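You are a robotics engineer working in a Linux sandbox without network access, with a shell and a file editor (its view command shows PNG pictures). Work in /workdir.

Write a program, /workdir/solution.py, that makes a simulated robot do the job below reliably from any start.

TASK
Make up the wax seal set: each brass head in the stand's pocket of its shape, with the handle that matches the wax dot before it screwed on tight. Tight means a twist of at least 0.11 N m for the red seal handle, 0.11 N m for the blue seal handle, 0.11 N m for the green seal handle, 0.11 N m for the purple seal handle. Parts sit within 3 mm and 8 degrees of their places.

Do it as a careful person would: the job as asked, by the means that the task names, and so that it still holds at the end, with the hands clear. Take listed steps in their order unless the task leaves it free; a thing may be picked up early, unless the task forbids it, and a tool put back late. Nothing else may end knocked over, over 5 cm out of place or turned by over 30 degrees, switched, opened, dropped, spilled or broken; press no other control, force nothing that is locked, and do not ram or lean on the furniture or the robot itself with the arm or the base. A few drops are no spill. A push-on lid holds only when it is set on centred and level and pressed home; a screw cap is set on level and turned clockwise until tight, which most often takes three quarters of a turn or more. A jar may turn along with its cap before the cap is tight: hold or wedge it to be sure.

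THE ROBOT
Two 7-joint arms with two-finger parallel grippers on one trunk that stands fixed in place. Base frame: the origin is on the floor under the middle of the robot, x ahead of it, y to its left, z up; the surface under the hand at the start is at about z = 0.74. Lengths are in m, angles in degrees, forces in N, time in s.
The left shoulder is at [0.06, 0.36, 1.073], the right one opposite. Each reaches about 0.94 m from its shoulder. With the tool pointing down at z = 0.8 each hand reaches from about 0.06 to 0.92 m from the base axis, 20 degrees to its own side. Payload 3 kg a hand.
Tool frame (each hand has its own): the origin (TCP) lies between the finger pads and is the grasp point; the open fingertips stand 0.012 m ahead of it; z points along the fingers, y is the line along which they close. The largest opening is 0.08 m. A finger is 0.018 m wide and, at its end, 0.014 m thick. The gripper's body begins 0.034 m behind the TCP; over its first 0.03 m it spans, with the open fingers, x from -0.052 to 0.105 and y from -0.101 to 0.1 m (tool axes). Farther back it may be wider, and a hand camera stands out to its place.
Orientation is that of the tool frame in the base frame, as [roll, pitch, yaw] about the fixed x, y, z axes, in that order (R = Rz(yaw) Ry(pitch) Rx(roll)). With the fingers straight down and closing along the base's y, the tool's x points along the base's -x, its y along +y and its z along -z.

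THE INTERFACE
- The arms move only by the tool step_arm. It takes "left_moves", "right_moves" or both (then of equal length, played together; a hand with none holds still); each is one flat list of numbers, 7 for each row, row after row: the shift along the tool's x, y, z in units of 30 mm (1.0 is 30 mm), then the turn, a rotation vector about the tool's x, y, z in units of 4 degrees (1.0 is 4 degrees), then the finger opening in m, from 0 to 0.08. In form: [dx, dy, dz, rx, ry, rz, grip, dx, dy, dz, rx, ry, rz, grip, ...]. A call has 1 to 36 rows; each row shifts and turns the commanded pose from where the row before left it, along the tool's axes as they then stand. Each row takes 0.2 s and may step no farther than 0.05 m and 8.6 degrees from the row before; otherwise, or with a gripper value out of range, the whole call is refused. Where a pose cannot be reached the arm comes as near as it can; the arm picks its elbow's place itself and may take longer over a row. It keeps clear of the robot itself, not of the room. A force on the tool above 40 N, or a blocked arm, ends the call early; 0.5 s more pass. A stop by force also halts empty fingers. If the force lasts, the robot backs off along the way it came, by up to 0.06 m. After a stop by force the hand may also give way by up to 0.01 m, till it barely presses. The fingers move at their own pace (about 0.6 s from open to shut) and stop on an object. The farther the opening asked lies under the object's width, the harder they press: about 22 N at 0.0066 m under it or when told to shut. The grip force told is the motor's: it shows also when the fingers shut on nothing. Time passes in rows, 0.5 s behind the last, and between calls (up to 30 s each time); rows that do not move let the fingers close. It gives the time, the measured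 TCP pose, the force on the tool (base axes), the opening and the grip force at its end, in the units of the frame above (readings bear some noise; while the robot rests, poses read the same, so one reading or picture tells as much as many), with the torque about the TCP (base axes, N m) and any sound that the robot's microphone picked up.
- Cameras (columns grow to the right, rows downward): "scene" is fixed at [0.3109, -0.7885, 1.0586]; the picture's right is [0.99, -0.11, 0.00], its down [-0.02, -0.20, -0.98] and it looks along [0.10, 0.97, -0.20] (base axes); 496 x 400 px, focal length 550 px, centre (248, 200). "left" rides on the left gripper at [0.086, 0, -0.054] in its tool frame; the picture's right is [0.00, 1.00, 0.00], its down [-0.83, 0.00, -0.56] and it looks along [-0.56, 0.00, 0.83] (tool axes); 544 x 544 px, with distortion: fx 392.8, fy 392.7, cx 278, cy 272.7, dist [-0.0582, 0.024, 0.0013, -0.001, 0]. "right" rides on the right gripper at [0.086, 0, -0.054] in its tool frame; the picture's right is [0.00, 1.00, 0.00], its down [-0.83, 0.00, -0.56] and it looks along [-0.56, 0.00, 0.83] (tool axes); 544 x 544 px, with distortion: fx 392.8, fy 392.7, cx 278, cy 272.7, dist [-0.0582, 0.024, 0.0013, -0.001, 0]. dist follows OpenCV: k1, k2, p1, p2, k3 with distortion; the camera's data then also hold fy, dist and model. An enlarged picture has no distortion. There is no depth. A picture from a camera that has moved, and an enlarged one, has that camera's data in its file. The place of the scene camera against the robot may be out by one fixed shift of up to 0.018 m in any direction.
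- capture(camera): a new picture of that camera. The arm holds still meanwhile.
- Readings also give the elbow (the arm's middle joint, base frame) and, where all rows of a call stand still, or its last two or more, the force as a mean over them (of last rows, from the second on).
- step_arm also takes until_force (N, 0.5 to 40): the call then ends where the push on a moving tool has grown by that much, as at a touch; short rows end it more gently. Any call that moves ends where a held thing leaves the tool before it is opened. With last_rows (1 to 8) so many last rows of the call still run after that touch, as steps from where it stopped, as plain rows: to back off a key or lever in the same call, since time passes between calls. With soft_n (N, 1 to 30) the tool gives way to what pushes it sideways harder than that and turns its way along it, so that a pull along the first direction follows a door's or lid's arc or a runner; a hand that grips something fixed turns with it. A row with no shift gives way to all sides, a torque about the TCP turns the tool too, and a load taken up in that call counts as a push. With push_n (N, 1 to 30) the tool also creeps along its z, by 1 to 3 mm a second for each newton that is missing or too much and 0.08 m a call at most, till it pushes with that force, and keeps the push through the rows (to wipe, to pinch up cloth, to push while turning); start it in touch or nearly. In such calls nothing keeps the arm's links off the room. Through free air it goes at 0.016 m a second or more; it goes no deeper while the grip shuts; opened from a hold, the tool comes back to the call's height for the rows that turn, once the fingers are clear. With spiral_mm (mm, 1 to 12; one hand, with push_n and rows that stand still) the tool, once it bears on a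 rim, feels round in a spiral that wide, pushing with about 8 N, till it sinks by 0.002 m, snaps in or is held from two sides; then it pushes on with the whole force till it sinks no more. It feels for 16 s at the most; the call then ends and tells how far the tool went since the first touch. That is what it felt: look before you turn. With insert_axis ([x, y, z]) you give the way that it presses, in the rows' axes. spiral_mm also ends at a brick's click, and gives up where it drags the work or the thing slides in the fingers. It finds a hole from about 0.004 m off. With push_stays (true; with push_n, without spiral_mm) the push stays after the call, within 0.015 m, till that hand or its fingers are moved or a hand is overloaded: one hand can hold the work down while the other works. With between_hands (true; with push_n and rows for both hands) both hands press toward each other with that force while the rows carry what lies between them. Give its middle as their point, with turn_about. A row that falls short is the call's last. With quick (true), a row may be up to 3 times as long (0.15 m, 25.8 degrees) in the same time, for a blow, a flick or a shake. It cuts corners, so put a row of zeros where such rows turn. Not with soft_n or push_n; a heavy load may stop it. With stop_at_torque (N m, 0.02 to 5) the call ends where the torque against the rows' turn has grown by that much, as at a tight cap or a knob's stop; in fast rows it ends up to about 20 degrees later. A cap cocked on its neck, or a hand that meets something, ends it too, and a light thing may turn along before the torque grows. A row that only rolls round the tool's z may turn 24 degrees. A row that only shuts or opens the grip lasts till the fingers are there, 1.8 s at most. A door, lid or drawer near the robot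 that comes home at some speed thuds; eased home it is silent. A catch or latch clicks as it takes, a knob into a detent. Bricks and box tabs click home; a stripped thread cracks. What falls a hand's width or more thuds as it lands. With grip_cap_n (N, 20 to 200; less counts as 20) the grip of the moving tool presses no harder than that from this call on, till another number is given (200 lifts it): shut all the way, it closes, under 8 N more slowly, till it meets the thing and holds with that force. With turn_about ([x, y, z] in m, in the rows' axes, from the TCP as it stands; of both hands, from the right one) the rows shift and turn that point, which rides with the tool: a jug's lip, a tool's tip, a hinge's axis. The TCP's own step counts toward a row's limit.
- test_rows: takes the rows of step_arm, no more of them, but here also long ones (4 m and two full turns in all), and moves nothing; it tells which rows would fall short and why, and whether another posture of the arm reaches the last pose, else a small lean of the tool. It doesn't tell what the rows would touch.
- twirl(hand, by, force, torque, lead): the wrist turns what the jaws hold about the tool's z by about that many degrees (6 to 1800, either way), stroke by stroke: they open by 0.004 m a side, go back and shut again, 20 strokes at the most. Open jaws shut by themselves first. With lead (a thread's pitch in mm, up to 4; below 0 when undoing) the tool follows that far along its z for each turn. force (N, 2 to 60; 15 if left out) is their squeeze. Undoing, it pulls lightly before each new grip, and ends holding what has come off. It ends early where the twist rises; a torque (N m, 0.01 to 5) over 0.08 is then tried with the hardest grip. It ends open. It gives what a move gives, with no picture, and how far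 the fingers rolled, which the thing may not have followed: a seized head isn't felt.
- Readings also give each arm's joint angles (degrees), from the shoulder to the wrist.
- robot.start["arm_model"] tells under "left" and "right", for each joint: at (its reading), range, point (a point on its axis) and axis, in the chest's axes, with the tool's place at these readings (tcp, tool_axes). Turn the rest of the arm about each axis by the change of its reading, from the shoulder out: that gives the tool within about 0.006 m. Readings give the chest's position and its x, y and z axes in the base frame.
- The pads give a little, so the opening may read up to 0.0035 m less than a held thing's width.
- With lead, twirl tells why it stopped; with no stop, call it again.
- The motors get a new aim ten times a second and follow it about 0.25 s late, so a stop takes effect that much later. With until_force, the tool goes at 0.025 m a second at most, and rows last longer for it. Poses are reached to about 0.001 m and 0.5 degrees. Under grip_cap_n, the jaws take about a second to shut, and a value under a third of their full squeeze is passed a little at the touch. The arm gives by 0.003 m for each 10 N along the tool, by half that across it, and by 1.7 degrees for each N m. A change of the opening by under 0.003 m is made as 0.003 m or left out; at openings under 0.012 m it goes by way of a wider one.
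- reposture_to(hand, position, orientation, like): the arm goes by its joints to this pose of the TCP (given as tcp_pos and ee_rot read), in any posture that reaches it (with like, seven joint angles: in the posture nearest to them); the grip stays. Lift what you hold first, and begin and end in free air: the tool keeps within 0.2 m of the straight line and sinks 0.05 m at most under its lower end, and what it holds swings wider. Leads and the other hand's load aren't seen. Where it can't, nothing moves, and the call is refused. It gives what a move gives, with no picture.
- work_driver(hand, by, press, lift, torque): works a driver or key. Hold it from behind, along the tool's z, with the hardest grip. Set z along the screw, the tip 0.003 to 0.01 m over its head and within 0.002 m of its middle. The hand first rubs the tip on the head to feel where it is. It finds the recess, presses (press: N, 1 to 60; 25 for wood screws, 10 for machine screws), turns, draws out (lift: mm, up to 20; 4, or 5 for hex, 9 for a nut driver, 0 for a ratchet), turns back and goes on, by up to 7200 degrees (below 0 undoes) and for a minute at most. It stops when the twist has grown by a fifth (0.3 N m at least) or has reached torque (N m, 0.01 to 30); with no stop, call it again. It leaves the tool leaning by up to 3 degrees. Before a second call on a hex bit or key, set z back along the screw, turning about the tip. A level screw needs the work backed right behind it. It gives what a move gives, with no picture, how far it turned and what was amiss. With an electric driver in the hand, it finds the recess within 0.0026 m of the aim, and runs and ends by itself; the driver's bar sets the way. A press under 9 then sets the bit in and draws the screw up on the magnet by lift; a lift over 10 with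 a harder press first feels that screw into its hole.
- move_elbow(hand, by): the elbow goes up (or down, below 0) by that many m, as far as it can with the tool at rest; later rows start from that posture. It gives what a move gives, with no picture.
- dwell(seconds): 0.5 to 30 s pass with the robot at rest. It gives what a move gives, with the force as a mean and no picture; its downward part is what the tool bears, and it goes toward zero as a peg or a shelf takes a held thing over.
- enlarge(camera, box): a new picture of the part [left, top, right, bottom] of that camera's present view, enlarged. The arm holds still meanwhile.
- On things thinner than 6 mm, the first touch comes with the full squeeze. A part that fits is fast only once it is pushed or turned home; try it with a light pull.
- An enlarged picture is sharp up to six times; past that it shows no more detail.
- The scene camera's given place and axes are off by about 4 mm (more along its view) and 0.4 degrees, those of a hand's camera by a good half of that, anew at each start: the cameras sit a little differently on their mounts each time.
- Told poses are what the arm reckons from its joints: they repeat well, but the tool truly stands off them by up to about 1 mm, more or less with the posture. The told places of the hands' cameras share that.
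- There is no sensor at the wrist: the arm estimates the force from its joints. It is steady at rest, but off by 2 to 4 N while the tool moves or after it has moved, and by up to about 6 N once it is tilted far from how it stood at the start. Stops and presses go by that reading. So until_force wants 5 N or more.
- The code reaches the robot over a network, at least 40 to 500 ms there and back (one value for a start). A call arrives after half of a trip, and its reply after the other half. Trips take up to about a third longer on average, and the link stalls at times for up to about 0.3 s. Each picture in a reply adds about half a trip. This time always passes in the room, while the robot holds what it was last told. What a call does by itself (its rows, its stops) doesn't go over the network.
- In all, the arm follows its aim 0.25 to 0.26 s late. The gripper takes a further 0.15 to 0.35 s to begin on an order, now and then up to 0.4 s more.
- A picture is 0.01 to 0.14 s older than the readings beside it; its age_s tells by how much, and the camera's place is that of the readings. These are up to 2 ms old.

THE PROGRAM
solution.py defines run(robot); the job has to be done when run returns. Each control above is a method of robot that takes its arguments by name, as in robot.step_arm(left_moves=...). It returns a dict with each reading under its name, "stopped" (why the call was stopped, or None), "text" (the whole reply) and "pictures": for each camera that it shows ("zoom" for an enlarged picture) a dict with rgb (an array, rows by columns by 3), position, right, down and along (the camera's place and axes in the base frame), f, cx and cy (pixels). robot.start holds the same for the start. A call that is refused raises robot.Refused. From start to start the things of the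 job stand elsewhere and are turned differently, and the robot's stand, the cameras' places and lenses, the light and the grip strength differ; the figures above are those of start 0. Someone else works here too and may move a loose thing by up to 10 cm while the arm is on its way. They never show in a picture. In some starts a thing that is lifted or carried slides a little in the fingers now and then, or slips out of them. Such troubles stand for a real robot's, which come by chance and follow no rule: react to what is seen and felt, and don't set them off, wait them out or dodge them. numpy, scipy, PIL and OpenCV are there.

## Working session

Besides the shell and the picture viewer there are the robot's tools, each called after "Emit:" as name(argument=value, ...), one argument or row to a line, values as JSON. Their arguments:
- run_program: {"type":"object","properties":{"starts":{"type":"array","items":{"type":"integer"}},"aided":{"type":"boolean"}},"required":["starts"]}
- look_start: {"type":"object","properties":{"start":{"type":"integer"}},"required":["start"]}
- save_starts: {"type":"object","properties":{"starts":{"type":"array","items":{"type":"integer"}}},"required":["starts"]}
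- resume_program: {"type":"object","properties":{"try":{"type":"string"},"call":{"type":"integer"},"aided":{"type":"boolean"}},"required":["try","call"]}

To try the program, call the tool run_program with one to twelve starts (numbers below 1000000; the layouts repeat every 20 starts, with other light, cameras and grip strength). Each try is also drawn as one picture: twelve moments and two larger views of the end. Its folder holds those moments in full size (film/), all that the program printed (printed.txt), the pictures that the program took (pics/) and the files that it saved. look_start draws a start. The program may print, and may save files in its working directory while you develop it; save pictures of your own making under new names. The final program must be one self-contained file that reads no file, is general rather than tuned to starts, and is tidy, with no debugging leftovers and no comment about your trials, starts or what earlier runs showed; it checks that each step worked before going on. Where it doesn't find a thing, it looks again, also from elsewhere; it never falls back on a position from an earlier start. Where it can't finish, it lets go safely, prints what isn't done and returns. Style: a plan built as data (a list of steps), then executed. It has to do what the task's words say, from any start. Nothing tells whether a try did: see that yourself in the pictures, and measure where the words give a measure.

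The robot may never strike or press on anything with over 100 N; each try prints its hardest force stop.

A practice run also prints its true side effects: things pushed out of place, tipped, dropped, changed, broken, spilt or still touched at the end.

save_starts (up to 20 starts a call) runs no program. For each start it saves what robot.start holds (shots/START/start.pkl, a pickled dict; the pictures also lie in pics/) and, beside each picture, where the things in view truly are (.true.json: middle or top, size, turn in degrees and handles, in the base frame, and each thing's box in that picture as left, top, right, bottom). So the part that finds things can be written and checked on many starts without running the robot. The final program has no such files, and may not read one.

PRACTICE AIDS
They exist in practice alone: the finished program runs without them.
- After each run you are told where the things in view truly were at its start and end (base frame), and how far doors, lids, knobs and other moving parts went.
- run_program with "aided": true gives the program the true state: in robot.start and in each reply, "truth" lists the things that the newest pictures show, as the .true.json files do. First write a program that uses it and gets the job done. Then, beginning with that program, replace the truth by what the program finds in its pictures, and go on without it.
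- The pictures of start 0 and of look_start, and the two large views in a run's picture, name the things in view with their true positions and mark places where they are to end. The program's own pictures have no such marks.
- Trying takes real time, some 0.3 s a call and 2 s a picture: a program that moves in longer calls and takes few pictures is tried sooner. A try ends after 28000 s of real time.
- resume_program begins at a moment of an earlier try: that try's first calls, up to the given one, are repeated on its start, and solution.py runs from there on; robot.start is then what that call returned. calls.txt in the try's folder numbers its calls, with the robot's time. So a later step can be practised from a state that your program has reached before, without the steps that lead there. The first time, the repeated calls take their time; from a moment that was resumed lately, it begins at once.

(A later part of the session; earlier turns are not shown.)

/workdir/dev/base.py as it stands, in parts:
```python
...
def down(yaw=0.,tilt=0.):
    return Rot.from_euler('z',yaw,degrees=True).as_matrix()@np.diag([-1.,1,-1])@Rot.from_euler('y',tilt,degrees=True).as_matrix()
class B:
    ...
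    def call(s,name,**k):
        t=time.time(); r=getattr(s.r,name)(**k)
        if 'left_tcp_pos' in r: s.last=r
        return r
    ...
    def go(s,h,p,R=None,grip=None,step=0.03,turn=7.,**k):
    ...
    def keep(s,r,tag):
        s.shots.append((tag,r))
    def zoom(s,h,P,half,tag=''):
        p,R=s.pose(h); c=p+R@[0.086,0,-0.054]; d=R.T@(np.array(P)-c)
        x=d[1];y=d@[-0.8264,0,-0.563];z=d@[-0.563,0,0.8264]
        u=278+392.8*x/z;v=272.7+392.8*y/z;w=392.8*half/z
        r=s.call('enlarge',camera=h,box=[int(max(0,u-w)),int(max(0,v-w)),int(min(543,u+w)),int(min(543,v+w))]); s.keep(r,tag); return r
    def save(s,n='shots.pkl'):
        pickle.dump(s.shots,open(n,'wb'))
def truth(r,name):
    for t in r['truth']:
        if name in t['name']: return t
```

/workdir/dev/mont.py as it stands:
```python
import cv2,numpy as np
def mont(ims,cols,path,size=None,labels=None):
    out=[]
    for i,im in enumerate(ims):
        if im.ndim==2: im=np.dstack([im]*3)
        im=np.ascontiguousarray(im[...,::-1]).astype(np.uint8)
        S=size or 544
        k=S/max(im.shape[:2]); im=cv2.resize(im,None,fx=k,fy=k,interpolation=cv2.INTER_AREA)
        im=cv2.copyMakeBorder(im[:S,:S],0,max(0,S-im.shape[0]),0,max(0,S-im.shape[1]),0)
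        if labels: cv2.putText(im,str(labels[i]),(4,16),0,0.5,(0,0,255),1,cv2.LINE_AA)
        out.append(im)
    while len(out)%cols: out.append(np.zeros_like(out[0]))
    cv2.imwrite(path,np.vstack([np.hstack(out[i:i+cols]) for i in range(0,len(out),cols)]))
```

View /workdir/v/a.png

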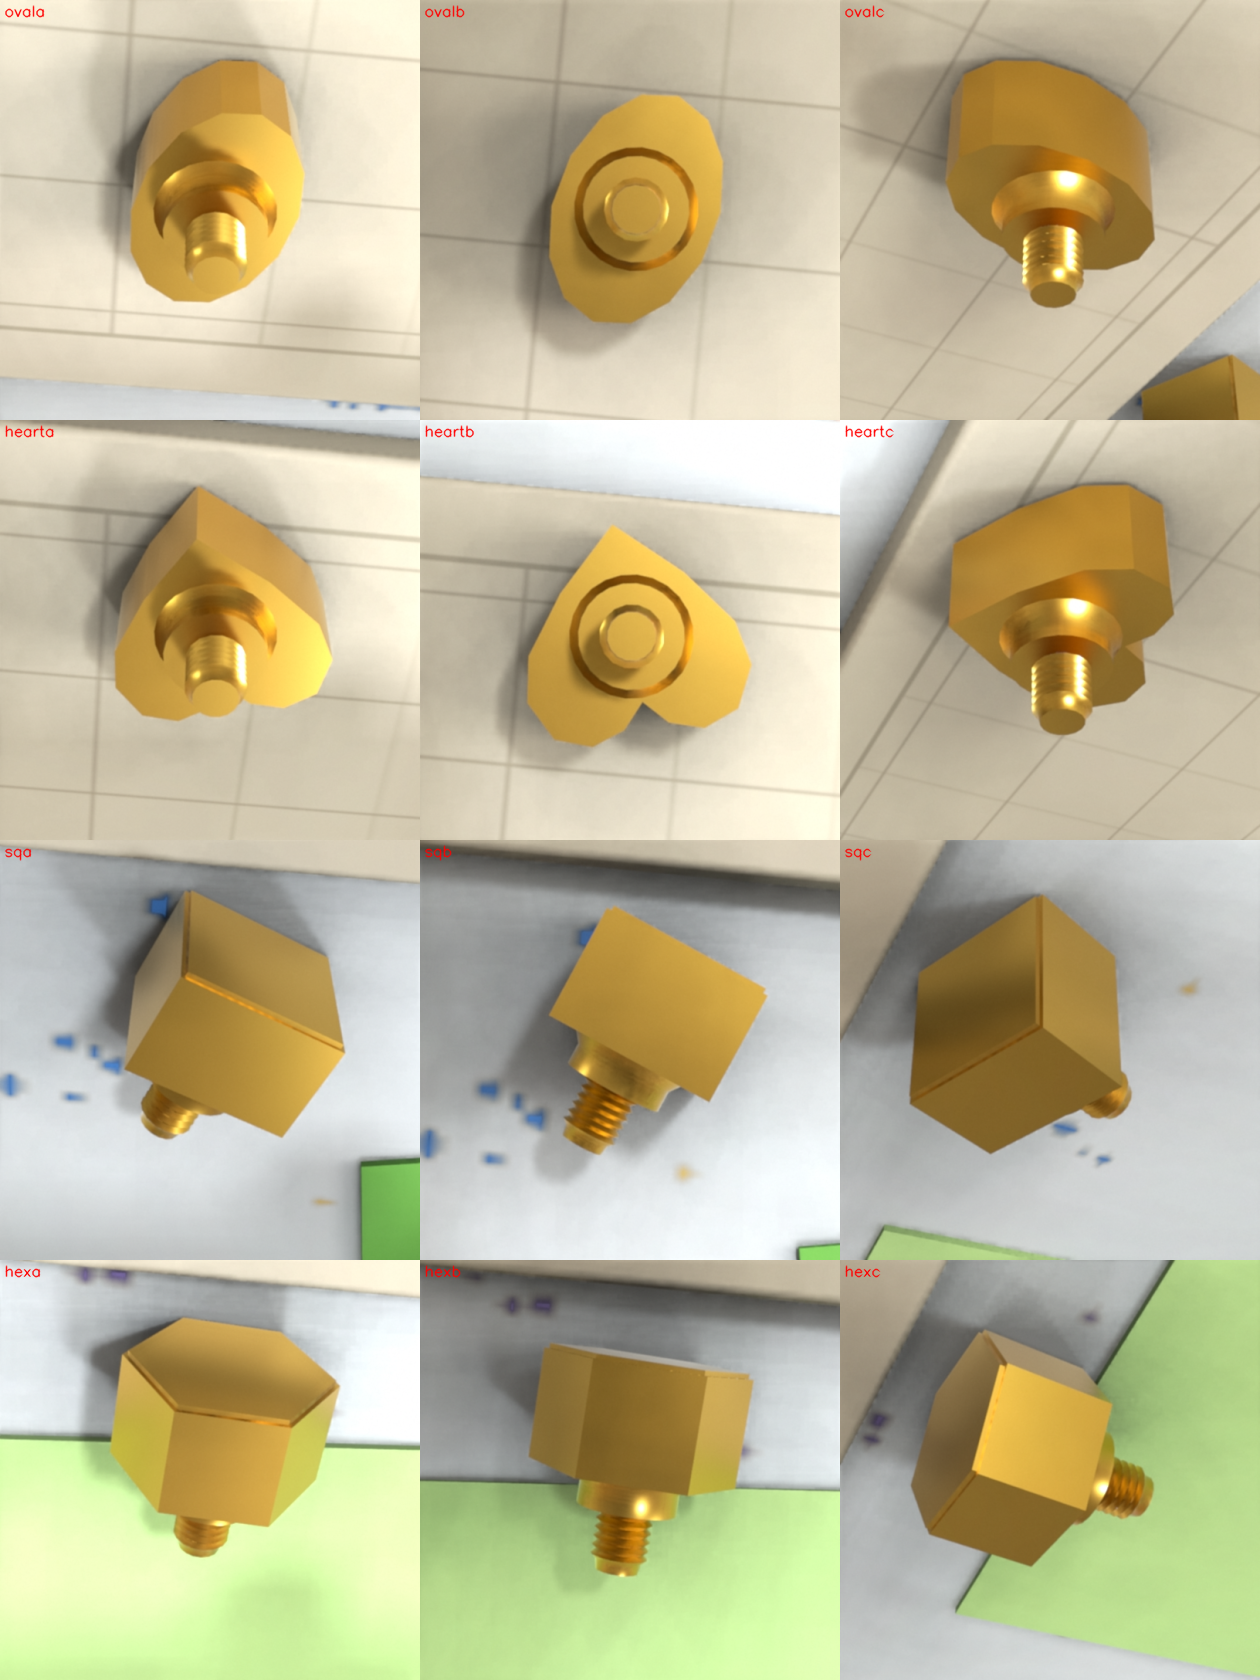

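View /workdir/v/b.png

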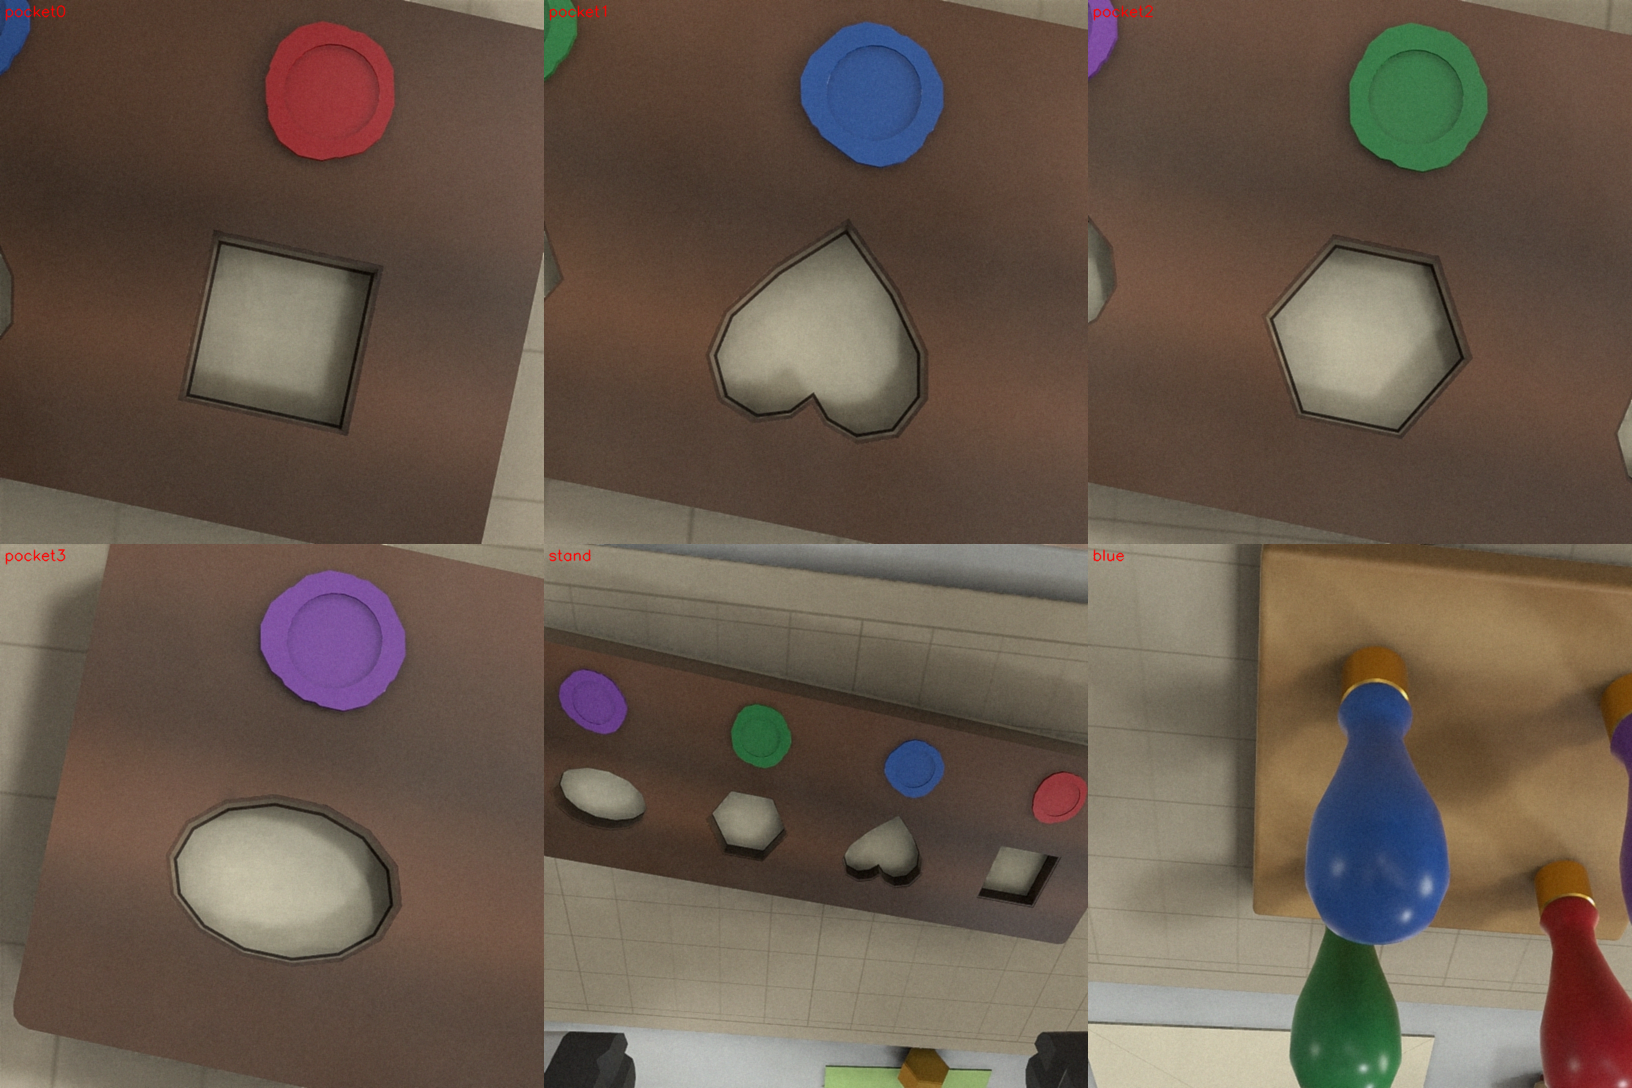

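```bash
cd /workdir; cat > dev/e2.py <<'E'
def run(robot):
    b=B(robot)
    def view(h,P,yaw,tilt,half,tag,d=0.0735):
        R=down(yaw,tilt); p=np.array(P)-R[:,2]*d
        r=b.go(h,p,R)
        if half: r=b.zoom(h,P,half,tag)
        return r
    T=truth(robot.start,'seal stand')
    S=np.array(T['centre'])+[0,0,0.013];a=np.radians(T['yaw']);ax=np.array([np.cos(a),np.sin(a),0]);ay=np.array([-np.sin(a),np.cos(a),0])
    b.go('right',[0.55,-0.1,0.98],down())
    for yaw in (0,90,170,90,-80):
        if yaw==90 and len(b.shots)>10: view('right',S,yaw,0,0,'',d=0.12);view('right',S,0,0,0,'',d=0.12); continue
        view('right',S,yaw,0,0.13,'stand%d'%yaw,d=0.12)
        for i in range(4):
            b.zoom('right',S+ax*(i-1.5)*0.055+ay*0.008,0.033,'p%d_%d'%(i,yaw))
    view('right',S,0,0,0,'',d=0.12)
    for i in range(4):
        view('right',S+ax*(i-1.5)*0.055+ay*0.008,0,30,0.028,'ptop%d'%i,d=0.07)
    b.go('right',[0.55,-0.1,0.98],down())
    P=np.array(truth(robot.start,'blue')['centre'])
    view('right',P,0,-30,0.055,'blue',d=0.13)
    view('right',P,40,-30,0.055,'blue2',d=0.13)
    b.go('right',[0.5,-0.3,1.0],down())
    for n in ('heart','oval','hexagon','square'):
        P=np.array(truth(robot.start,n)['centre'])
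        b.go('left',P+[0,0,0.1],down())
        for yaw,tilt in ((0,30),(0,-20),(-90,0),(-160,0),(-90,None),(0,None),(60,0)):
            view('left',P,yaw,tilt or 0,0.026 if tilt is not None else 0,'%s_%d_%s'%(n,yaw,tilt),d=0.08)
    b.go('left',[0.55,0.2,0.86],down())
    for g in (0.08,0.028,0.008):
        b.go('left',[0.55,0.2,0.86],down(),grip=g)
        b.keep(b.call('dwell',seconds=1),'dw')
        b.keep(b.call('capture',camera='left'),'fing%g'%g)
    b.keep(b.call('capture',camera='scene'),'scene')
    b.save()
E
cat dev/base.py dev/e2.py > solution.py
```

```text
(no output)
```

Emit:
run_program(
  starts=[12],
  aided=true,
)

```text
start 12: the program ran to its end; ended at 154 s after 105 calls; force stops 0; side effects: none; picture: runs/003_start12/film.png
truly, at the start (base frame, m): wax seal stand middle [0.48, 0.048, 0.762], turned -86.0 degrees; square seal head middle [0.576, 0.143, 0.764], turned 127.0 degrees; heart seal head middle [0.429, 0.202, 0.764], turned -174.0 degrees; hexagon seal head middle [0.587, 0.085, 0.764], turned -175.0 degrees; oval seal head middle [0.533, 0.385, 0.764], turned 8.0 degrees; red seal handle middle [0.547, -0.15, 0.8], turned -176.0 degrees; blue seal handle middle [0.487, -0.219, 0.8], turned -176.0 degrees; green seal handle middle [0.551, -0.214, 0.8], turned -176.0 degrees; purple seal handle middle [0.483, -0.155, 0.8], turned -176.0 degrees; handle peg holder middle [0.517, -0.185, 0.76], turned -86.0 degrees; rubber stamp middle [0.71, -0.129, 0.753], turned -80.0 degrees; envelope middle [0.739, -0.277, 0.741], turned -85.0 degrees; card scrap middle [0.673, 0.31, 0.741], turned -167.0 degrees; rubber stamp middle [0.765, -0.055, 0.753], turned -86.0 degrees; beige project mat middle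 [0.5, 0.05, 0.744], turned -86.0 degrees; card blank middle [0.693, 0.471, 0.741], turned -88.0 degrees
truly, at the end (base frame, m): wax seal stand middle [0.48, 0.048, 0.762], turned -86.0 degrees; square seal head middle [0.576, 0.143, 0.764], turned 127.0 degrees; heart seal head middle [0.429, 0.202, 0.764], turned -174.0 degrees; hexagon seal head middle [0.587, 0.085, 0.764], turned -175.0 degrees; oval seal head middle [0.533, 0.385, 0.764], turned 8.0 degrees; red seal handle middle [0.547, -0.15, 0.8], turned -176.0 degrees; blue seal handle middle [0.487, -0.219, 0.8], turned -176.0 degrees; green seal handle middle [0.551, -0.214, 0.8], turned -176.0 degrees; purple seal handle middle [0.483, -0.155, 0.8], turned -176.0 degrees; beige project mat middle [0.5, 0.05, 0.744], turned -86.0 degrees; card scrap middle [0.673, 0.31, 0.741], turned -167.0 degrees; handle peg holder middle [0.517, -0.185, 0.76], turned -86.0 degrees; card blank middle [0.725, 0.113, 0.741], turned -83.0 degrees; ink cube middle [0.782, 0.337, 0.755], turned -97.0 degrees; card blank middle [0.693, 0.471, 0.741], turned -88.0 degrees; rubber stamp middle [0.71, -0.129, 0.753], turned -80.0 degrees
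] M [0.16, -0.23, -0.05] op 0.08 0.1 None [] t 101.3
left go [0.587 0.085 0.844] err [-0.3  0.5 -0.7] [-0.0005  0.2     0.3   ] F [1.0, -0.8, -0.7] M [0.13, -0.03, -0.06] op 0.08 0.0 None [] t 105.1
left go [0.587 0.085 0.844] err [0.9 0.  0.2] [-0.1998  0.1003 -0.1998] F [0.2, 0.6, -1.2] M [-0.04, -0.07, -0.06] op 0.08 0.0 None [] t 108.2
left go [0.587 0.085 0.844] err [-0.9 -0.2  0. ] [ 0.2998 -0.2003 -0.0995] F [-0.3, -0.4, -0.1] M [0.13, 0.0, -0.03] op 0.08 0.1 None [] t 111.3
left go [0.587 0.085 0.844] err [0.4 0.5 0.5] [ 0.0998 -0.1002 -0.1999] F [-0.4, -1.6, -0.6] M [0.11, -0.14, -0.05] op 0.08 0.0 None [] t 114.6
left go [0.587 0.085 0.844] err [-0.5 -0.5 -0.2] [-0.1    -0.0003  0.4   ] F [-0.4, -0.6, -0.3] M [0.06, 0.02, -0.05] op 0.08 0.0 None [] t 117.1
left go [0.576 0.143 0.864] err [ 0.6  0.7 -0.8] [-0.  -0.1  0. ] F [-0.4, 0.3, -0.4] M [0.06, -0.16, -0.09] op 0.08 0.1 None [] t 120.2
left go [0.616  0.143  0.8333] err [-1.1   -0.8   -0.082] [-0.15    0.0002 -0.0866] F [-0.1, 0.1, -0.9] M [0.01, 0.1, 0.08] op 0.08 0.1 None [] t 121.9
left go [0.5486 0.143  0.8392] err [0.7616 0.1    0.3246] [-0.1    -0.3    -0.0003] F [0.1, -0.5, -0.4] M [0.13, -0.11, -0.27] op 0.08 0.1 None [] t 124.6
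left go [0.576 0.143 0.844] err [0.1 0.3 0.4] [ 0.2001 -0.0998  0.1002] F [-1.3, -0.9, 0.7] M [0.09, -0.08, -0.15] op 0.08 0.0 None [] t 128.4
left go [0.576 0.143 0.844] err [ 0.2  0.5 -0.4] [ 0.1     0.1    -0.0001] F [-0.1, -0.5, 0.5] M [0.03, -0.1, -0.07] op 0.08 0.1 None [] t 131.5
left go [0.576 0.143 0.844] err [ 0.6  0.6 -0.4] [ 0.1997 -0.1005 -0.2998] F [0.8, -0.2, 1.0] M [0.06, 0.04, -0.05] op 0.08 0.0 None [] t 134.8
left go [0.576 0.143 0.844] err [-0.4 -0.2 -0.6] [-0.  -0.   0.1] F [-0.9, -0.6, 0.5] M [0.08, -0.03, -0.05] op 0.08 0.0 None [] t 138.1
left go [0.576 0.143 0.844] err [-0.2 -0.8  0.4] [ 0.0997 -0.1003 -0.2999] F [1.9, 0.3, -0.3] M [0.11, 0.22, -0.09] op 0.08 0.0 None [] t 140.6
left go [0.55 0.2  0.86] err [ 0.3  0.5 -0.1] [ 0.3005 -0.1992  0.3005] F [0.9, -0.4, -1.3] M [0.04, 0.09, -0.09] op 0.08 0.2 None [] t 143.5
left go [0.55 0.2  0.86] err [-1.   0.  -0.2] [-0.2998 -0.1005  0.1997] F [0.5, -0.2, -1.2] M [0.06, 0.08, -0.08] op 0.08 0.0 None [] t 144.4
left go [0.55 0.2  0.86] err [0.3 0.  0.1] [0.2996 0.5003 0.0987] F [-0.2, 0.3, -1.0] M [-0.06, 0.02, -0.05] op 0.0282 0.0 None [] t 148.0
left go [0.55 0.2  0.86] err [ 0.3 -0.2  0.2] [-0.3    -0.0003  0.1   ] F [-0.4, 0.5, 0.0] M [-0.03, 0.08, -0.03] op 0.008 0.0 None [] t 151.5
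```

```bash
cd /workdir; cat >> dev/mont.py <<'E'
import pickle
def load(run,name='shots.pkl'):
    import glob
    S=pickle.load(open(glob.glob(f'/workdir/runs/{run}*/{name}')[0],'rb'))
    D={}
    for t,r in S:
        for c,p in r['pictures'].items():
            p=dict(p); p['r']={k:v for k,v in r.items() if k!='pictures'}; D[t]=p
    return D
E
python3 -c "
import sys; sys.path.insert(0,'dev')
from mont import *
D=load('003'); print(list(D))
k=['stand0','p0_0','p1_90','p2_170','blue','blue2','fing0.08','fing0.028','fing0.008']
mont([D[t]['rgb'] for t in k],3,'v/a.png',500,k)
"
```

```text
['stand0', 'p0_0', 'p1_0', 'p2_0', 'p3_0', 'stand90', 'p0_90', 'p1_90', 'p2_90', 'p3_90', 'stand170', 'p0_170', 'p1_170', 'p2_170', 'p3_170', 'stand-80', 'p0_-80', 'p1_-80', 'p2_-80', 'p3_-80', 'ptop0', 'ptop1', 'ptop2', 'ptop3', 'blue', 'blue2', 'heart_0_30', 'heart_0_-20', 'heart_-90_0', 'heart_-160_0', 'heart_60_0', 'oval_0_30', 'oval_0_-20', 'oval_-90_0', 'oval_-160_0', 'oval_60_0', 'hexagon_0_30', 'hexagon_0_-20', 'hexagon_-90_0', 'hexagon_-160_0', 'hexagon_60_0', 'square_0_30', 'square_0_-20', 'square_-90_0', 'square_-160_0', 'square_60_0', 'fing0.08', 'fing0.028', 'fing0.008', 'scene']
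```

View /workdir/v/a.png

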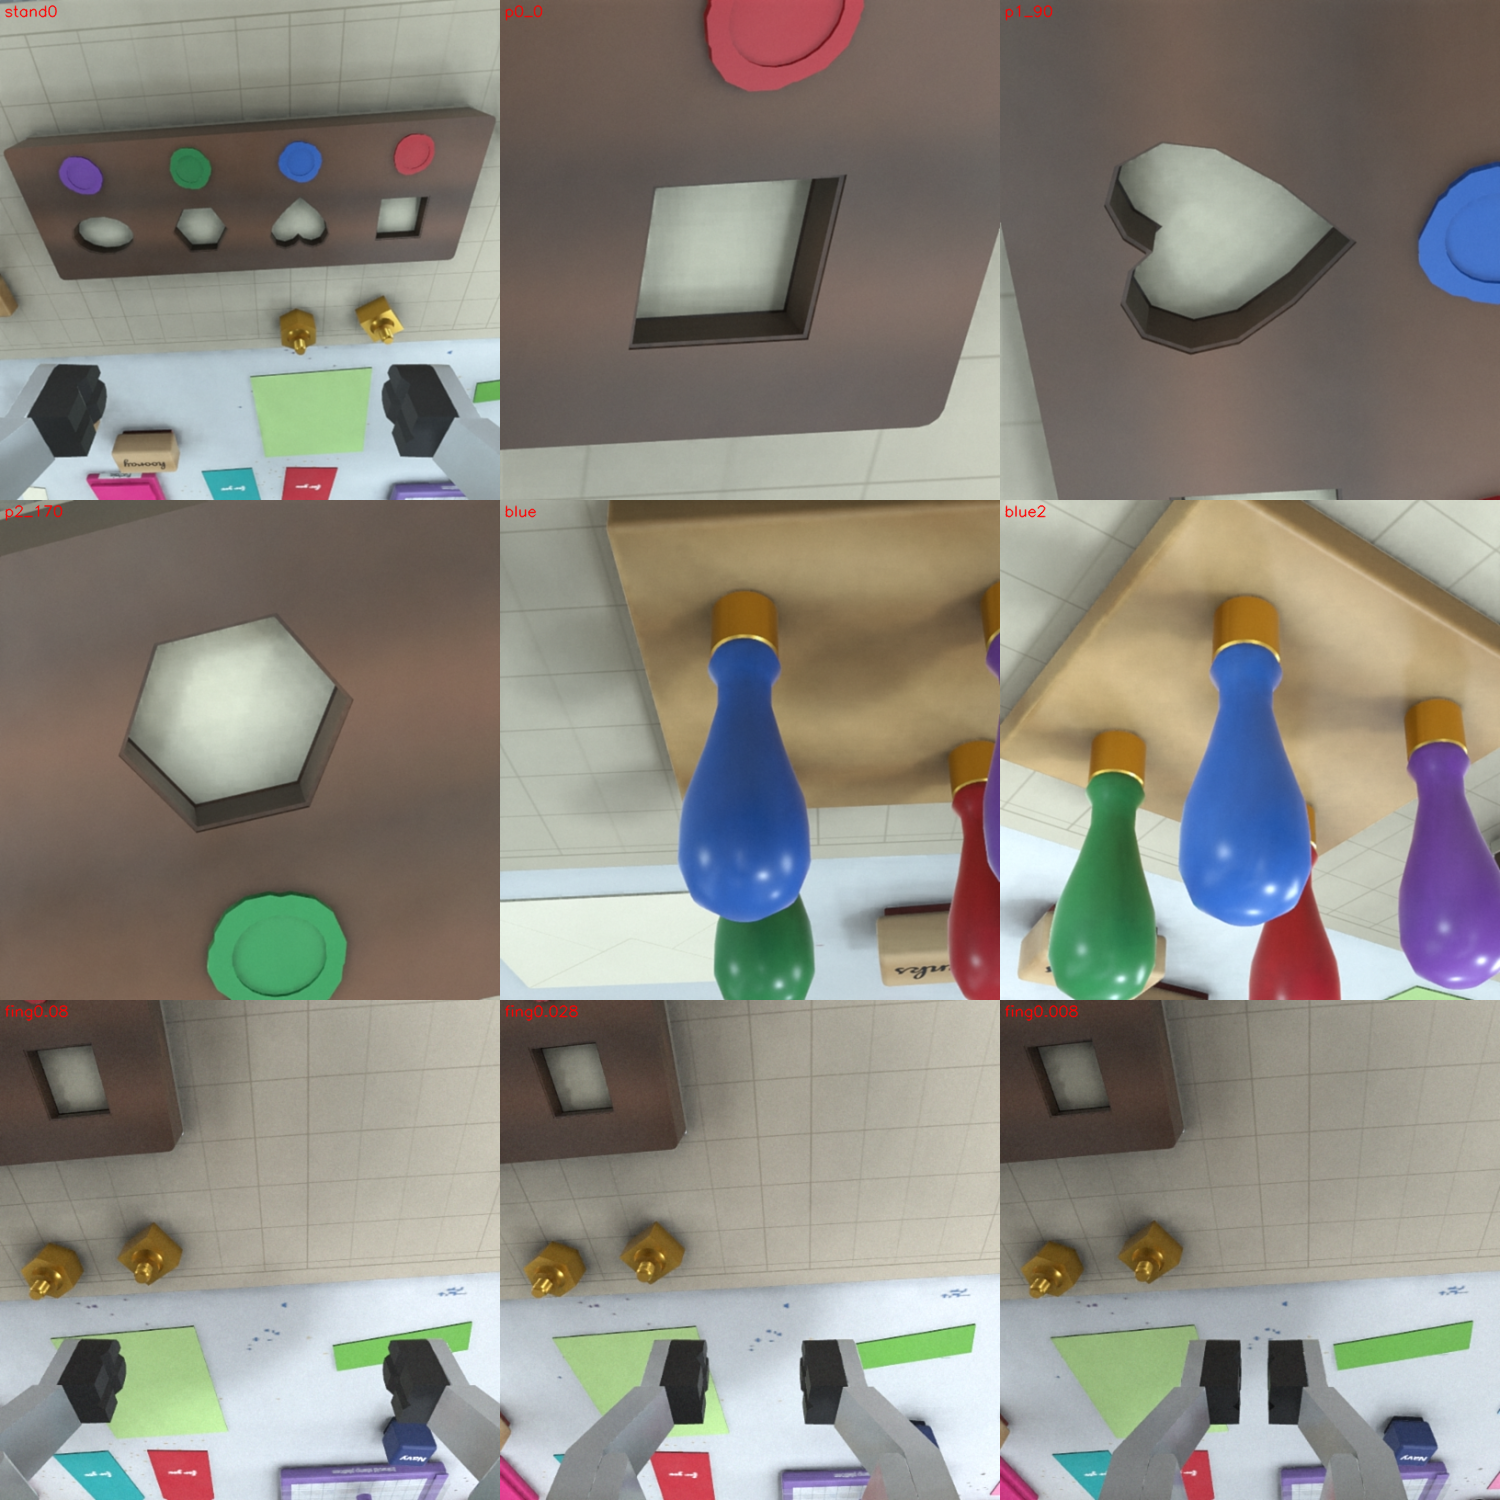

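```bash
cd /workdir; cat > dev/m1.py <<'E'
import sys; sys.path.insert(0,'dev')
from mont import *
from scipy import ndimage as ndi
np.set_printoptions(precision=2,suppress=True,linewidth=200)
D=load('003')
def rays(p,uv):
    x=(uv[:,0]-p['cx'])/p['f'];y=(uv[:,1]-p['cy'])/p['f']
    return x[:,None]*p['right']+y[:,None]*p['down']+p['along']
def onz(p,uv,z):
    d=rays(p,uv);return p['position']+d*((z-p['position'][2])/d[:,2])[:,None]
def blob(m):
    l,n=ndi.label(m); c=l[272-60:272+60,272-60:272+60]; k=np.bincount(c[c>0]).argmax(); return ndi.binary_fill_holes(l==k)
def poly(m,eps):
    c=max(cv2.findContours(m.astype(np.uint8),0,1)[0],key=len); return cv2.approxPolyDP(c,eps,True)[:,0].astype(float)
if __name__=='__main__':
  for i in range(4):
    p=D['ptop%d'%i]; g=cv2.GaussianBlur(p['rgb'][...,1],(0,0),1); m=blob(g>100)
    P=onz(p,poly(m,1.6),0.768); a=np.radians(-86);R=np.array([[np.cos(a),-np.sin(a)],[np.sin(a),np.cos(a)]])
    print(i,(((P[:,:2]-[0.48,0.048])@R)*1e3).T)
  for n,c,a in(('heart',[0.429,0.202],-174),('oval',[0.533,0.385],8),('hexagon',[0.587,0.085],-175),('square',[0.576,0.143],127)):
    p=D[n+'_0_30']; h=cv2.cvtColor(cv2.GaussianBlur(p['rgb'],(0,0),1),cv2.COLOR_RGB2HSV); m=blob(h[...,1]>120)
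    a=np.radians(a);R=np.array([[np.cos(a),-np.sin(a)],[np.sin(a),np.cos(a)]])
    P=onz(p,poly(m,1.6),0.765);print(n,(((P[:,:2]-c)@R)*1e3).T)
  k=[t for t in D if t[:2] in('he','ov','sq')]
  mont([D[t]['rgb'] for t in k],5,'v/a.png',300,k)
E
python3 dev/m1.py
```

```text
0 [[-92.27 -90.79 -89.97 -88.61 -84.43 -79.59 -79.03 -78.61 -77.17 -71.53 -71.27 -71.48 -91.77 -92.66 -92.89 -93.25 -93.21 -93.8  -94.12 -94.26 -94.27 -94.06 -94.29 -93.99 -94.14 -93.54 -93.63 -93.24
  -93.1  -92.76]
 [ -0.75  -1.07  -1.67  -2.09  -2.29  -2.21  -1.82  -1.96  -1.42  -0.76   7.96  20.62  20.78  20.52  18.67  18.15  17.17  16.45  16.47  16.04  11.15  10.92   9.2    8.75   8.22   5.9    4.51   4.05
    1.24  -0.07]]
1 [[-13.57 -12.36 -12.4  -15.15 -18.25 -18.45 -19.72 -20.01 -24.58 -27.85 -31.2  -35.78 -39.34 -41.22 -41.97 -41.95 -42.57 -42.02 -42.16 -41.65 -41.59 -40.9  -40.02 -35.97 -33.95 -32.71 -28.98 -26.9
  -24.5  -24.15 -22.95 -19.24]
 [  9.66  15.34  16.22  21.24  21.9   22.24  22.67  23.13  21.7   18.55  21.86  23.18  21.91  19.74  18.38  16.96  14.17  12.72  12.18  11.82  11.05  10.03   7.15   1.67  -0.2   -0.94  -1.42  -2.33
   -1.97  -1.56  -1.33   2.06]]
2 [[19.31 22.13 28.57 31.05 31.83 33.12 34.02 34.33 35.15 41.31 34.03 20.11 19.55 18.36 12.66 12.82 17.99]
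 [-1.57 -2.93 -3.03 -2.87 -2.49 -2.46 -1.99 -2.11 -1.09  9.64 22.03 22.05 21.87 20.08  9.87  8.78 -0.3 ]]
3 [[66.96 69.39 71.55 77.65 85.52 91.93 96.67 98.28 96.69 91.9  85.41 78.1  71.31 67.38 66.38 66.65 66.65 65.87]
 [ 5.48  3.03  1.37 -0.8  -0.83  1.19  5.06 10.16 14.76 18.83 20.95 20.93 18.68 15.13 13.13 12.34 10.6   8.7 ]]
heart [[ 17.72  15.05  10.68  10.01   6.06   2.96   2.5    0.01  -4.56  -9.3  -12.   -10.84  -5.18   2.77  11.1   16.39  17.56]
 [  6.57  11.82  13.55  13.53  12.25   9.14   9.39  12.16  13.63  11.84   6.44   0.72  -7.09 -14.59  -6.93   0.14   5.06]]
oval [[-18.34 -16.79 -12.29  -6.29  -2.29   1.38   7.23  11.71  13.13  13.25  11.79   7.39   1.14  -5.72 -12.46 -16.85]
 [  0.65  -3.92  -7.69  -9.68  -9.77  -9.61  -7.65  -3.85   0.19   1.14   5.37   9.22  11.28  11.32   9.17   5.39]]
hexagon [[ 16.98  10.1   -3.59  -4.09 -10.77 -10.81  -3.79   9.88  10.39]
 [ -0.85  11.    11.07  10.82  -0.82  -1.2  -13.11 -13.13 -12.7 ]]
square [[13.84 10.59 -8.07 -8.3  -8.3  13.61]
 [12.65 12.87 12.91 12.14 -9.08 -9.31]]
```

View /workdir/v/a.png

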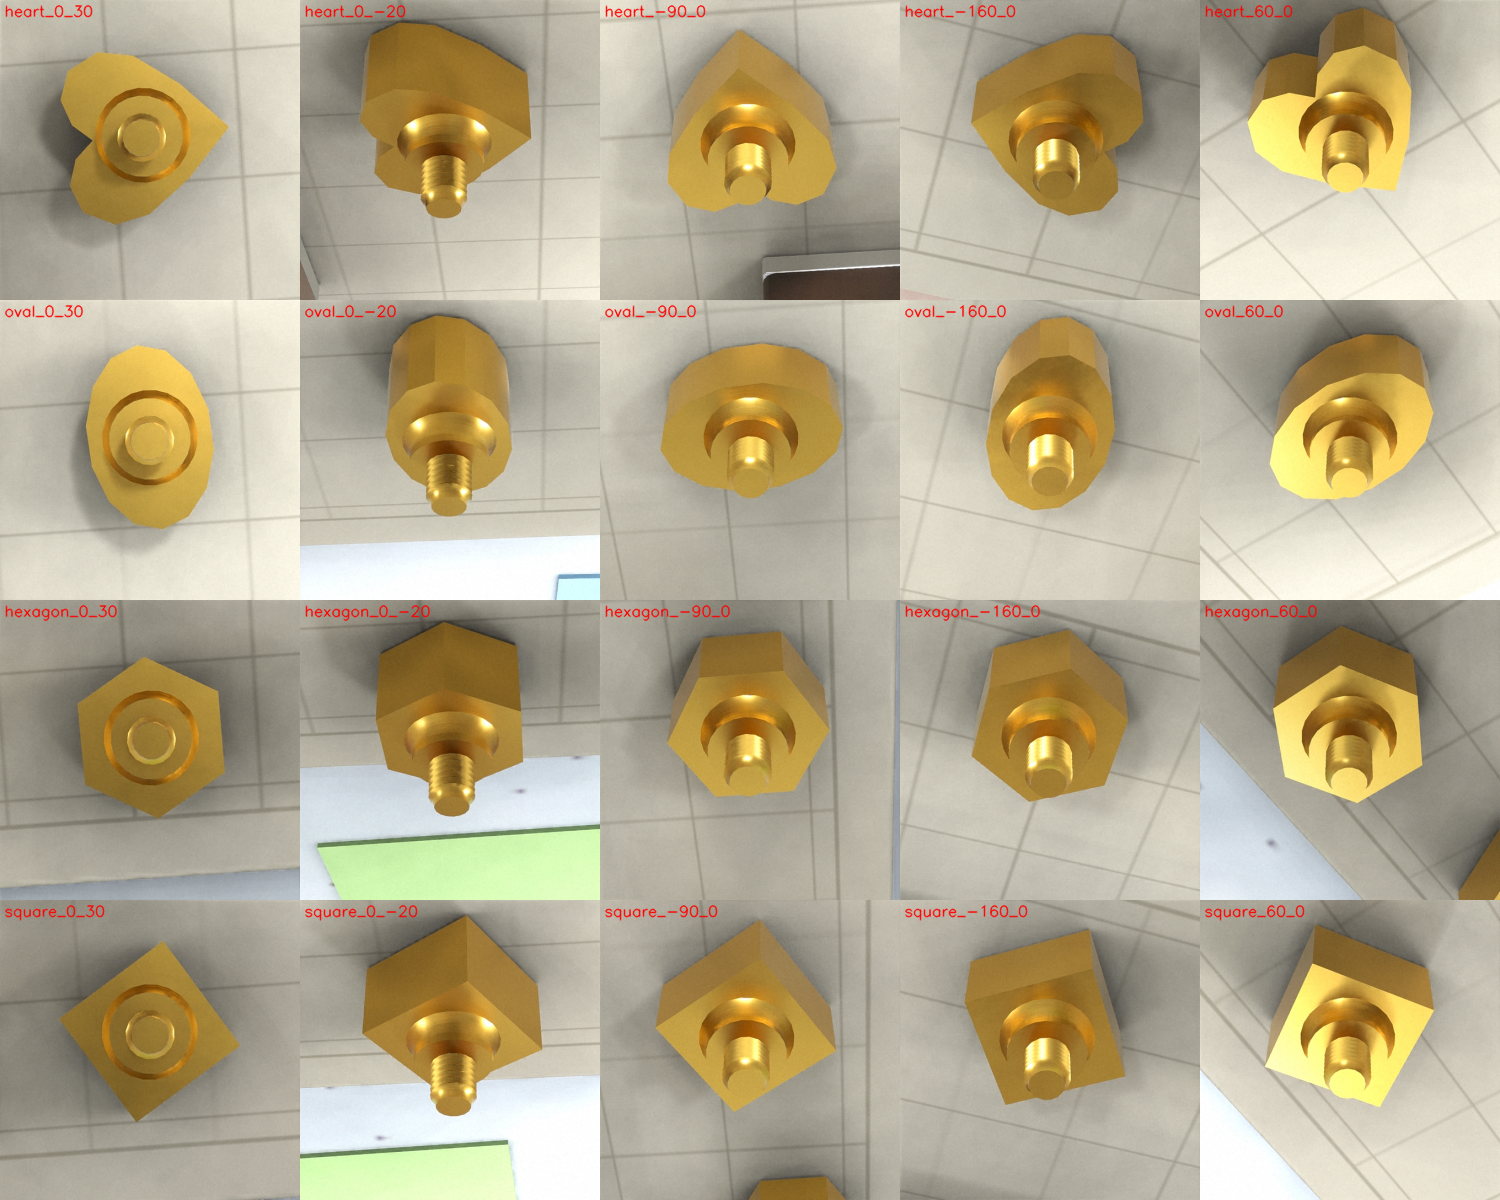

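```bash
cd /workdir; cat > dev/m2.py <<'E'
import sys; sys.path.insert(0,'dev')
from mont import *
from scipy import ndimage as ndi
from scipy.optimize import least_squares
from scipy.spatial.transform import Rotation as Rot
np.set_printoptions(precision=2,suppress=True,linewidth=200)
def tw(x):
    T=np.eye(4);T[:3,:3]=Rot.from_rotvec(x[3:],degrees=True).as_matrix();T[:3,3]=x[:3];return T
def camT(p):
    T=np.eye(4);R=np.c_[p['right'],p['down'],p['along']];u,_,v=np.linalg.svd(R);T[:3,:3]=u@v;T[:3,3]=p['position']*1e3;return T
def proj(p,M,P):
    Q=P@M[:3,:3].T+M[:3,3];return Q[:,:2]/Q[:,2:]*p['f']+[p['cx']-.5,p['cy']-.5]
def ring(r,z,n=32):
    a=np.arange(n)*2*np.pi/n;return np.c_[r*np.cos(a),r*np.sin(a),np.full(n,z)]
def prism(P,z0,z1): return np.r_[np.c_[P,np.full(len(P),z0)],np.c_[P,np.full(len(P),z1)]]
def inside(h,q):
    e=np.roll(h,-1,0)-h;n=np.c_[e[:,1],-e[:,0]];n/=np.linalg.norm(n,axis=1)[:,None]+1e-9
    return (q@n.T-(h*n).sum(1)).max(1)
def outline(p,M,parts,step=4,inter=False):
    off=np.cumsum([0]+[len(x) for x in parts]);uv=proj(p,M,np.vstack(parts));H=[]
    for i in range(len(parts)):
        H.append(off[i]+cv2.convexHull(uv[off[i]:off[i+1]].astype(np.float32),returnPoints=False,clockwise=False)[:,0])
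    A=[];
    for i,h in enumerate(H):
        a,b=h,np.roll(h,-1);L=np.linalg.norm(uv[b]-uv[a],axis=1);c=np.r_[0,np.cumsum(L)];s=np.arange(step/2,c[-1],step);k=np.searchsorted(c,s)-1;t=(s-c[k])/L[k]
        a,b=a[k],b[k];e=(uv[b]-uv[a])/L[k][:,None];n=np.c_[e[:,1],-e[:,0]];q=uv[a]+t[:,None]*(uv[b]-uv[a]);ok=(q>8).all(1)&(q<np.array(p['rgb'].shape[1::-1])-8).all(1)
        for j,g in enumerate(H):
            if j!=i: ok&=inside(uv[g],q+2*n)>0
        A.append(np.c_[a,b,t,q,n][ok])
    return np.vstack(A)
def search(p,q,n,reach,feat):
    s=np.arange(-reach-4,reach+5);X=(q[:,None]+s[None,:,None]*n[:,None]).astype(np.float32)
    c=cv2.remap(p['sm'],X[...,0],X[...,1],cv2.INTER_LINEAR,borderMode=cv2.BORDER_REPLICATE);F=feat(c)
    g=np.linalg.norm(c[:,2:]-c[:,:-2],axis=2)[:,2:-2]*np.clip(F[:,:-6]-F[:,6:],0,.3)
    k=(g[:,1:-1]*np.exp(-.5*(s[4:-4]/reach)**2)).argmax(1)+1;i=np.arange(len(q));a,b,d=g[i,k-1],g[i,k],g[i,k+1]
    return s[3:-3][k]+np.clip(.5*(a-d)/np.minimum(a-2*b+d,-1e-6),-.5,.5),b>1
brass=lambda c:np.log((np.minimum(c[...,0],c[...,1]*1.2)+8)/(c[...,2]+8))
def sym(P): P=np.array(P).reshape(-1,2); return np.r_[P,P[-2:0:-1]*[1,-1]]
def ngon(n,a,b,ph=0): t=(np.arange(n)+ph)*2*np.pi/n; return np.c_[a*np.cos(t),b*np.sin(t)]
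def headparts(n,g):
    hb,r1,r2,hc,rs,ht,rt,ch=g[:8]
    if n=='square':P=[ngon(4,g[8]*2**.5,g[8]*2**.5,.5)]
    if n=='hexagon':P=[ngon(6,g[9],g[9])]
    if n=='oval':P=[ngon(14,g[10],g[11])]
    if n=='heart':
        h=np.r_[[[0,g[12]]],g[14:26].reshape(-1,2),[[0,g[13]]]];P=[h,h*[-1,1]]
    return [prism(x,0,hb) for x in P]+[np.r_[ring(r1,hb),ring(r2,hc)],np.r_[ring(rs,hc),ring(rs,ht-ch),ring(rt,ht)]]
if __name__=='__main__':
    D=load('003');D0=load('002')
    g0=np.array([16,8,7,20,4,30,2.8,1.2,11.5,14.4,16.5,11.2,-14.5,10, 8.3,-6.9,14,0.9,15.4,6.9,12.6,12.4,7.7,14.2,2.9,12.8])
    objs=[('heart',[429,202,749,0,0,-174]),('oval',[533,385,749,0,0,8]),('hexagon',[587,85,749,0,0,-175]),('square',[576,143,749,0,0,127]),('oval',[615,242,749,0,0,159]),('heart',[451,262,749,0,0,-81])]
    T0=[tw(np.array(o[1],float)) for o in objs]
    V=[(i,0,D[t]) for i in range(4) for t in D if t.startswith(objs[i][0])]+[(i,1,D0[objs[i][0]+c]) for i in (4,5) for c in 'abc']
    for n,c,d in (('square',[683,167,751.5],121+0),('hexagon',[670,46,752.5],171)):
        d=np.radians(-29 if n=='square' else -9);z=np.array([np.cos(d),np.sin(d),0]);T=np.eye(4);T[:3,:3]=np.c_[np.cross([0,0,1],z),[0,0,1],z];T[:3,3]=np.array(c)-15*z
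        objs.append((n,0));T0.append(T);V+=[(len(objs)-1,1,D0[n[:2 if n=='square' else 3]+c]) for c in 'abc']
    for _,_,p in V:p['sm']=cv2.GaussianBlur(p['rgb'].astype(np.float32),(0,0),1);p['T']=camT(p)
    ng=len(g0);no=len(objs);x=np.zeros(ng+12+6*no+6*len(V))
    sig=np.r_[np.full(ng,2.),[3,3,3,.3,.3,.3]*2,[2,2,.3,.1,.1,3]*(no-2),[2,2,2,3,3,3]*2,[.3,.3,.3,.03,.03,.03]*len(V)]
    def M(x,k):
        i,c,p=V[k];b=ng+12+6*no+6*k
        return np.linalg.inv(p['T']@tw(x[ng+6*c:ng+6*c+6])@tw(x[b:b+6]))@T0[i]@tw(x[ng+12+6*i:ng+18+6*i])
    for it,reach in enumerate((45,30,20,12,8,5,4,3,3)):
        C=[]
        for k,(i,c,p) in enumerate(V):
            A=outline(p,M(x,k),headparts(objs[i][0],g0+x[:ng]));o,ok=search(p,A[:,3:5],A[:,5:7],reach,brass);A=A[ok];C.append((A[:,0].astype(int),A[:,1].astype(int),A[:,2:3],A[:,5:7],(A[:,3:5]*A[:,5:7]).sum(1)+o[ok]))
        def res1(x,k):
            a,b,t,n,d=C[k];P=np.vstack(headparts(objs[V[k][0]][0],g0+x[:ng]));return (proj(V[k][2],M(x,k),P[a]*(1-t)+P[b]*t)*n).sum(1)-d
        for _ in range(3):
            sg=sig.copy()
            if it<3: sg[:ng]=0.01
            H=np.diag(1/sg**2);G=x/sg**2;rr=[]
            for k,(i,c,p) in enumerate(V):
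                idx=np.r_[np.arange(ng),ng+6*c+np.arange(6),ng+12+6*i+np.arange(6),ng+12+6*no+6*k+np.arange(6)];r=res1(x,k);J=[]
                for j in idx: y=x.copy();y[j]+=1e-3;J.append((res1(y,k)-r)/1e-3)
                J=np.array(J).T;w=1/(1+(r/(reach/4))**2)/(reach/2)**2;H[np.ix_(idx,idx)]+=J.T@(J*w[:,None]);G[idx]+=J.T@(w*r);rr.append(np.median(abs(r)))
            x-=np.linalg.solve(H,G)
    print(np.array(rr));print('geom',g0+x[:ng]);print('delta',x[ng:ng+12]);print(x[ng+12:ng+12+6*no].reshape(-1,6));print('views',x[ng+12+6*no:].reshape(-1,6).std(0))
E
time python3 dev/m2.py
```

```text
[0.07 0.14 0.08 0.07 0.1  0.06 0.13 0.11 0.08 0.1  0.08 0.13 0.07 0.09 0.09 0.08 0.16 0.07 0.1  0.07 0.09 0.08 0.17 0.12 0.11 0.19 0.42 0.34 0.3  0.27 0.37 0.51]
geom [ 15.61   7.43   7.02  20.76   3.99  29.84   2.94   2.27  11.61  14.68  16.68  11.35 -15.71   9.14   8.66  -7.49  14.44   0.32  15.66   6.59  12.85  12.23   7.81  14.1    3.11  12.53]
delta [-0.41  2.74 -6.92 -0.12 -0.06 -0.09 -1.27  0.8   4.86  0.1   0.06  0.12]
[[-0.25  1.11  0.18  0.    0.04 -0.13]
 [ 0.41 -0.02  0.12  0.03 -0.02  0.36]
 [ 0.06 -0.11  0.18 -0.04  0.03  0.35]
 [ 0.52 -0.16  0.28 -0.05  0.03 -0.22]
 [-0.03 -0.37  0.17 -0.   -0.01 -0.15]
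 [ 0.42  1.25  0.15 -0.02 -0.01  0.22]
 [-0.75  0.36 -0.11  0.39  0.21  0.21]
 [ 0.07  0.03  0.24  0.44 -0.38 -0.45]]
views [0.12 0.16 0.21 0.   0.   0.  ]
real	0m15.326s
user	0m21.356s
sys	0m0.430s
```

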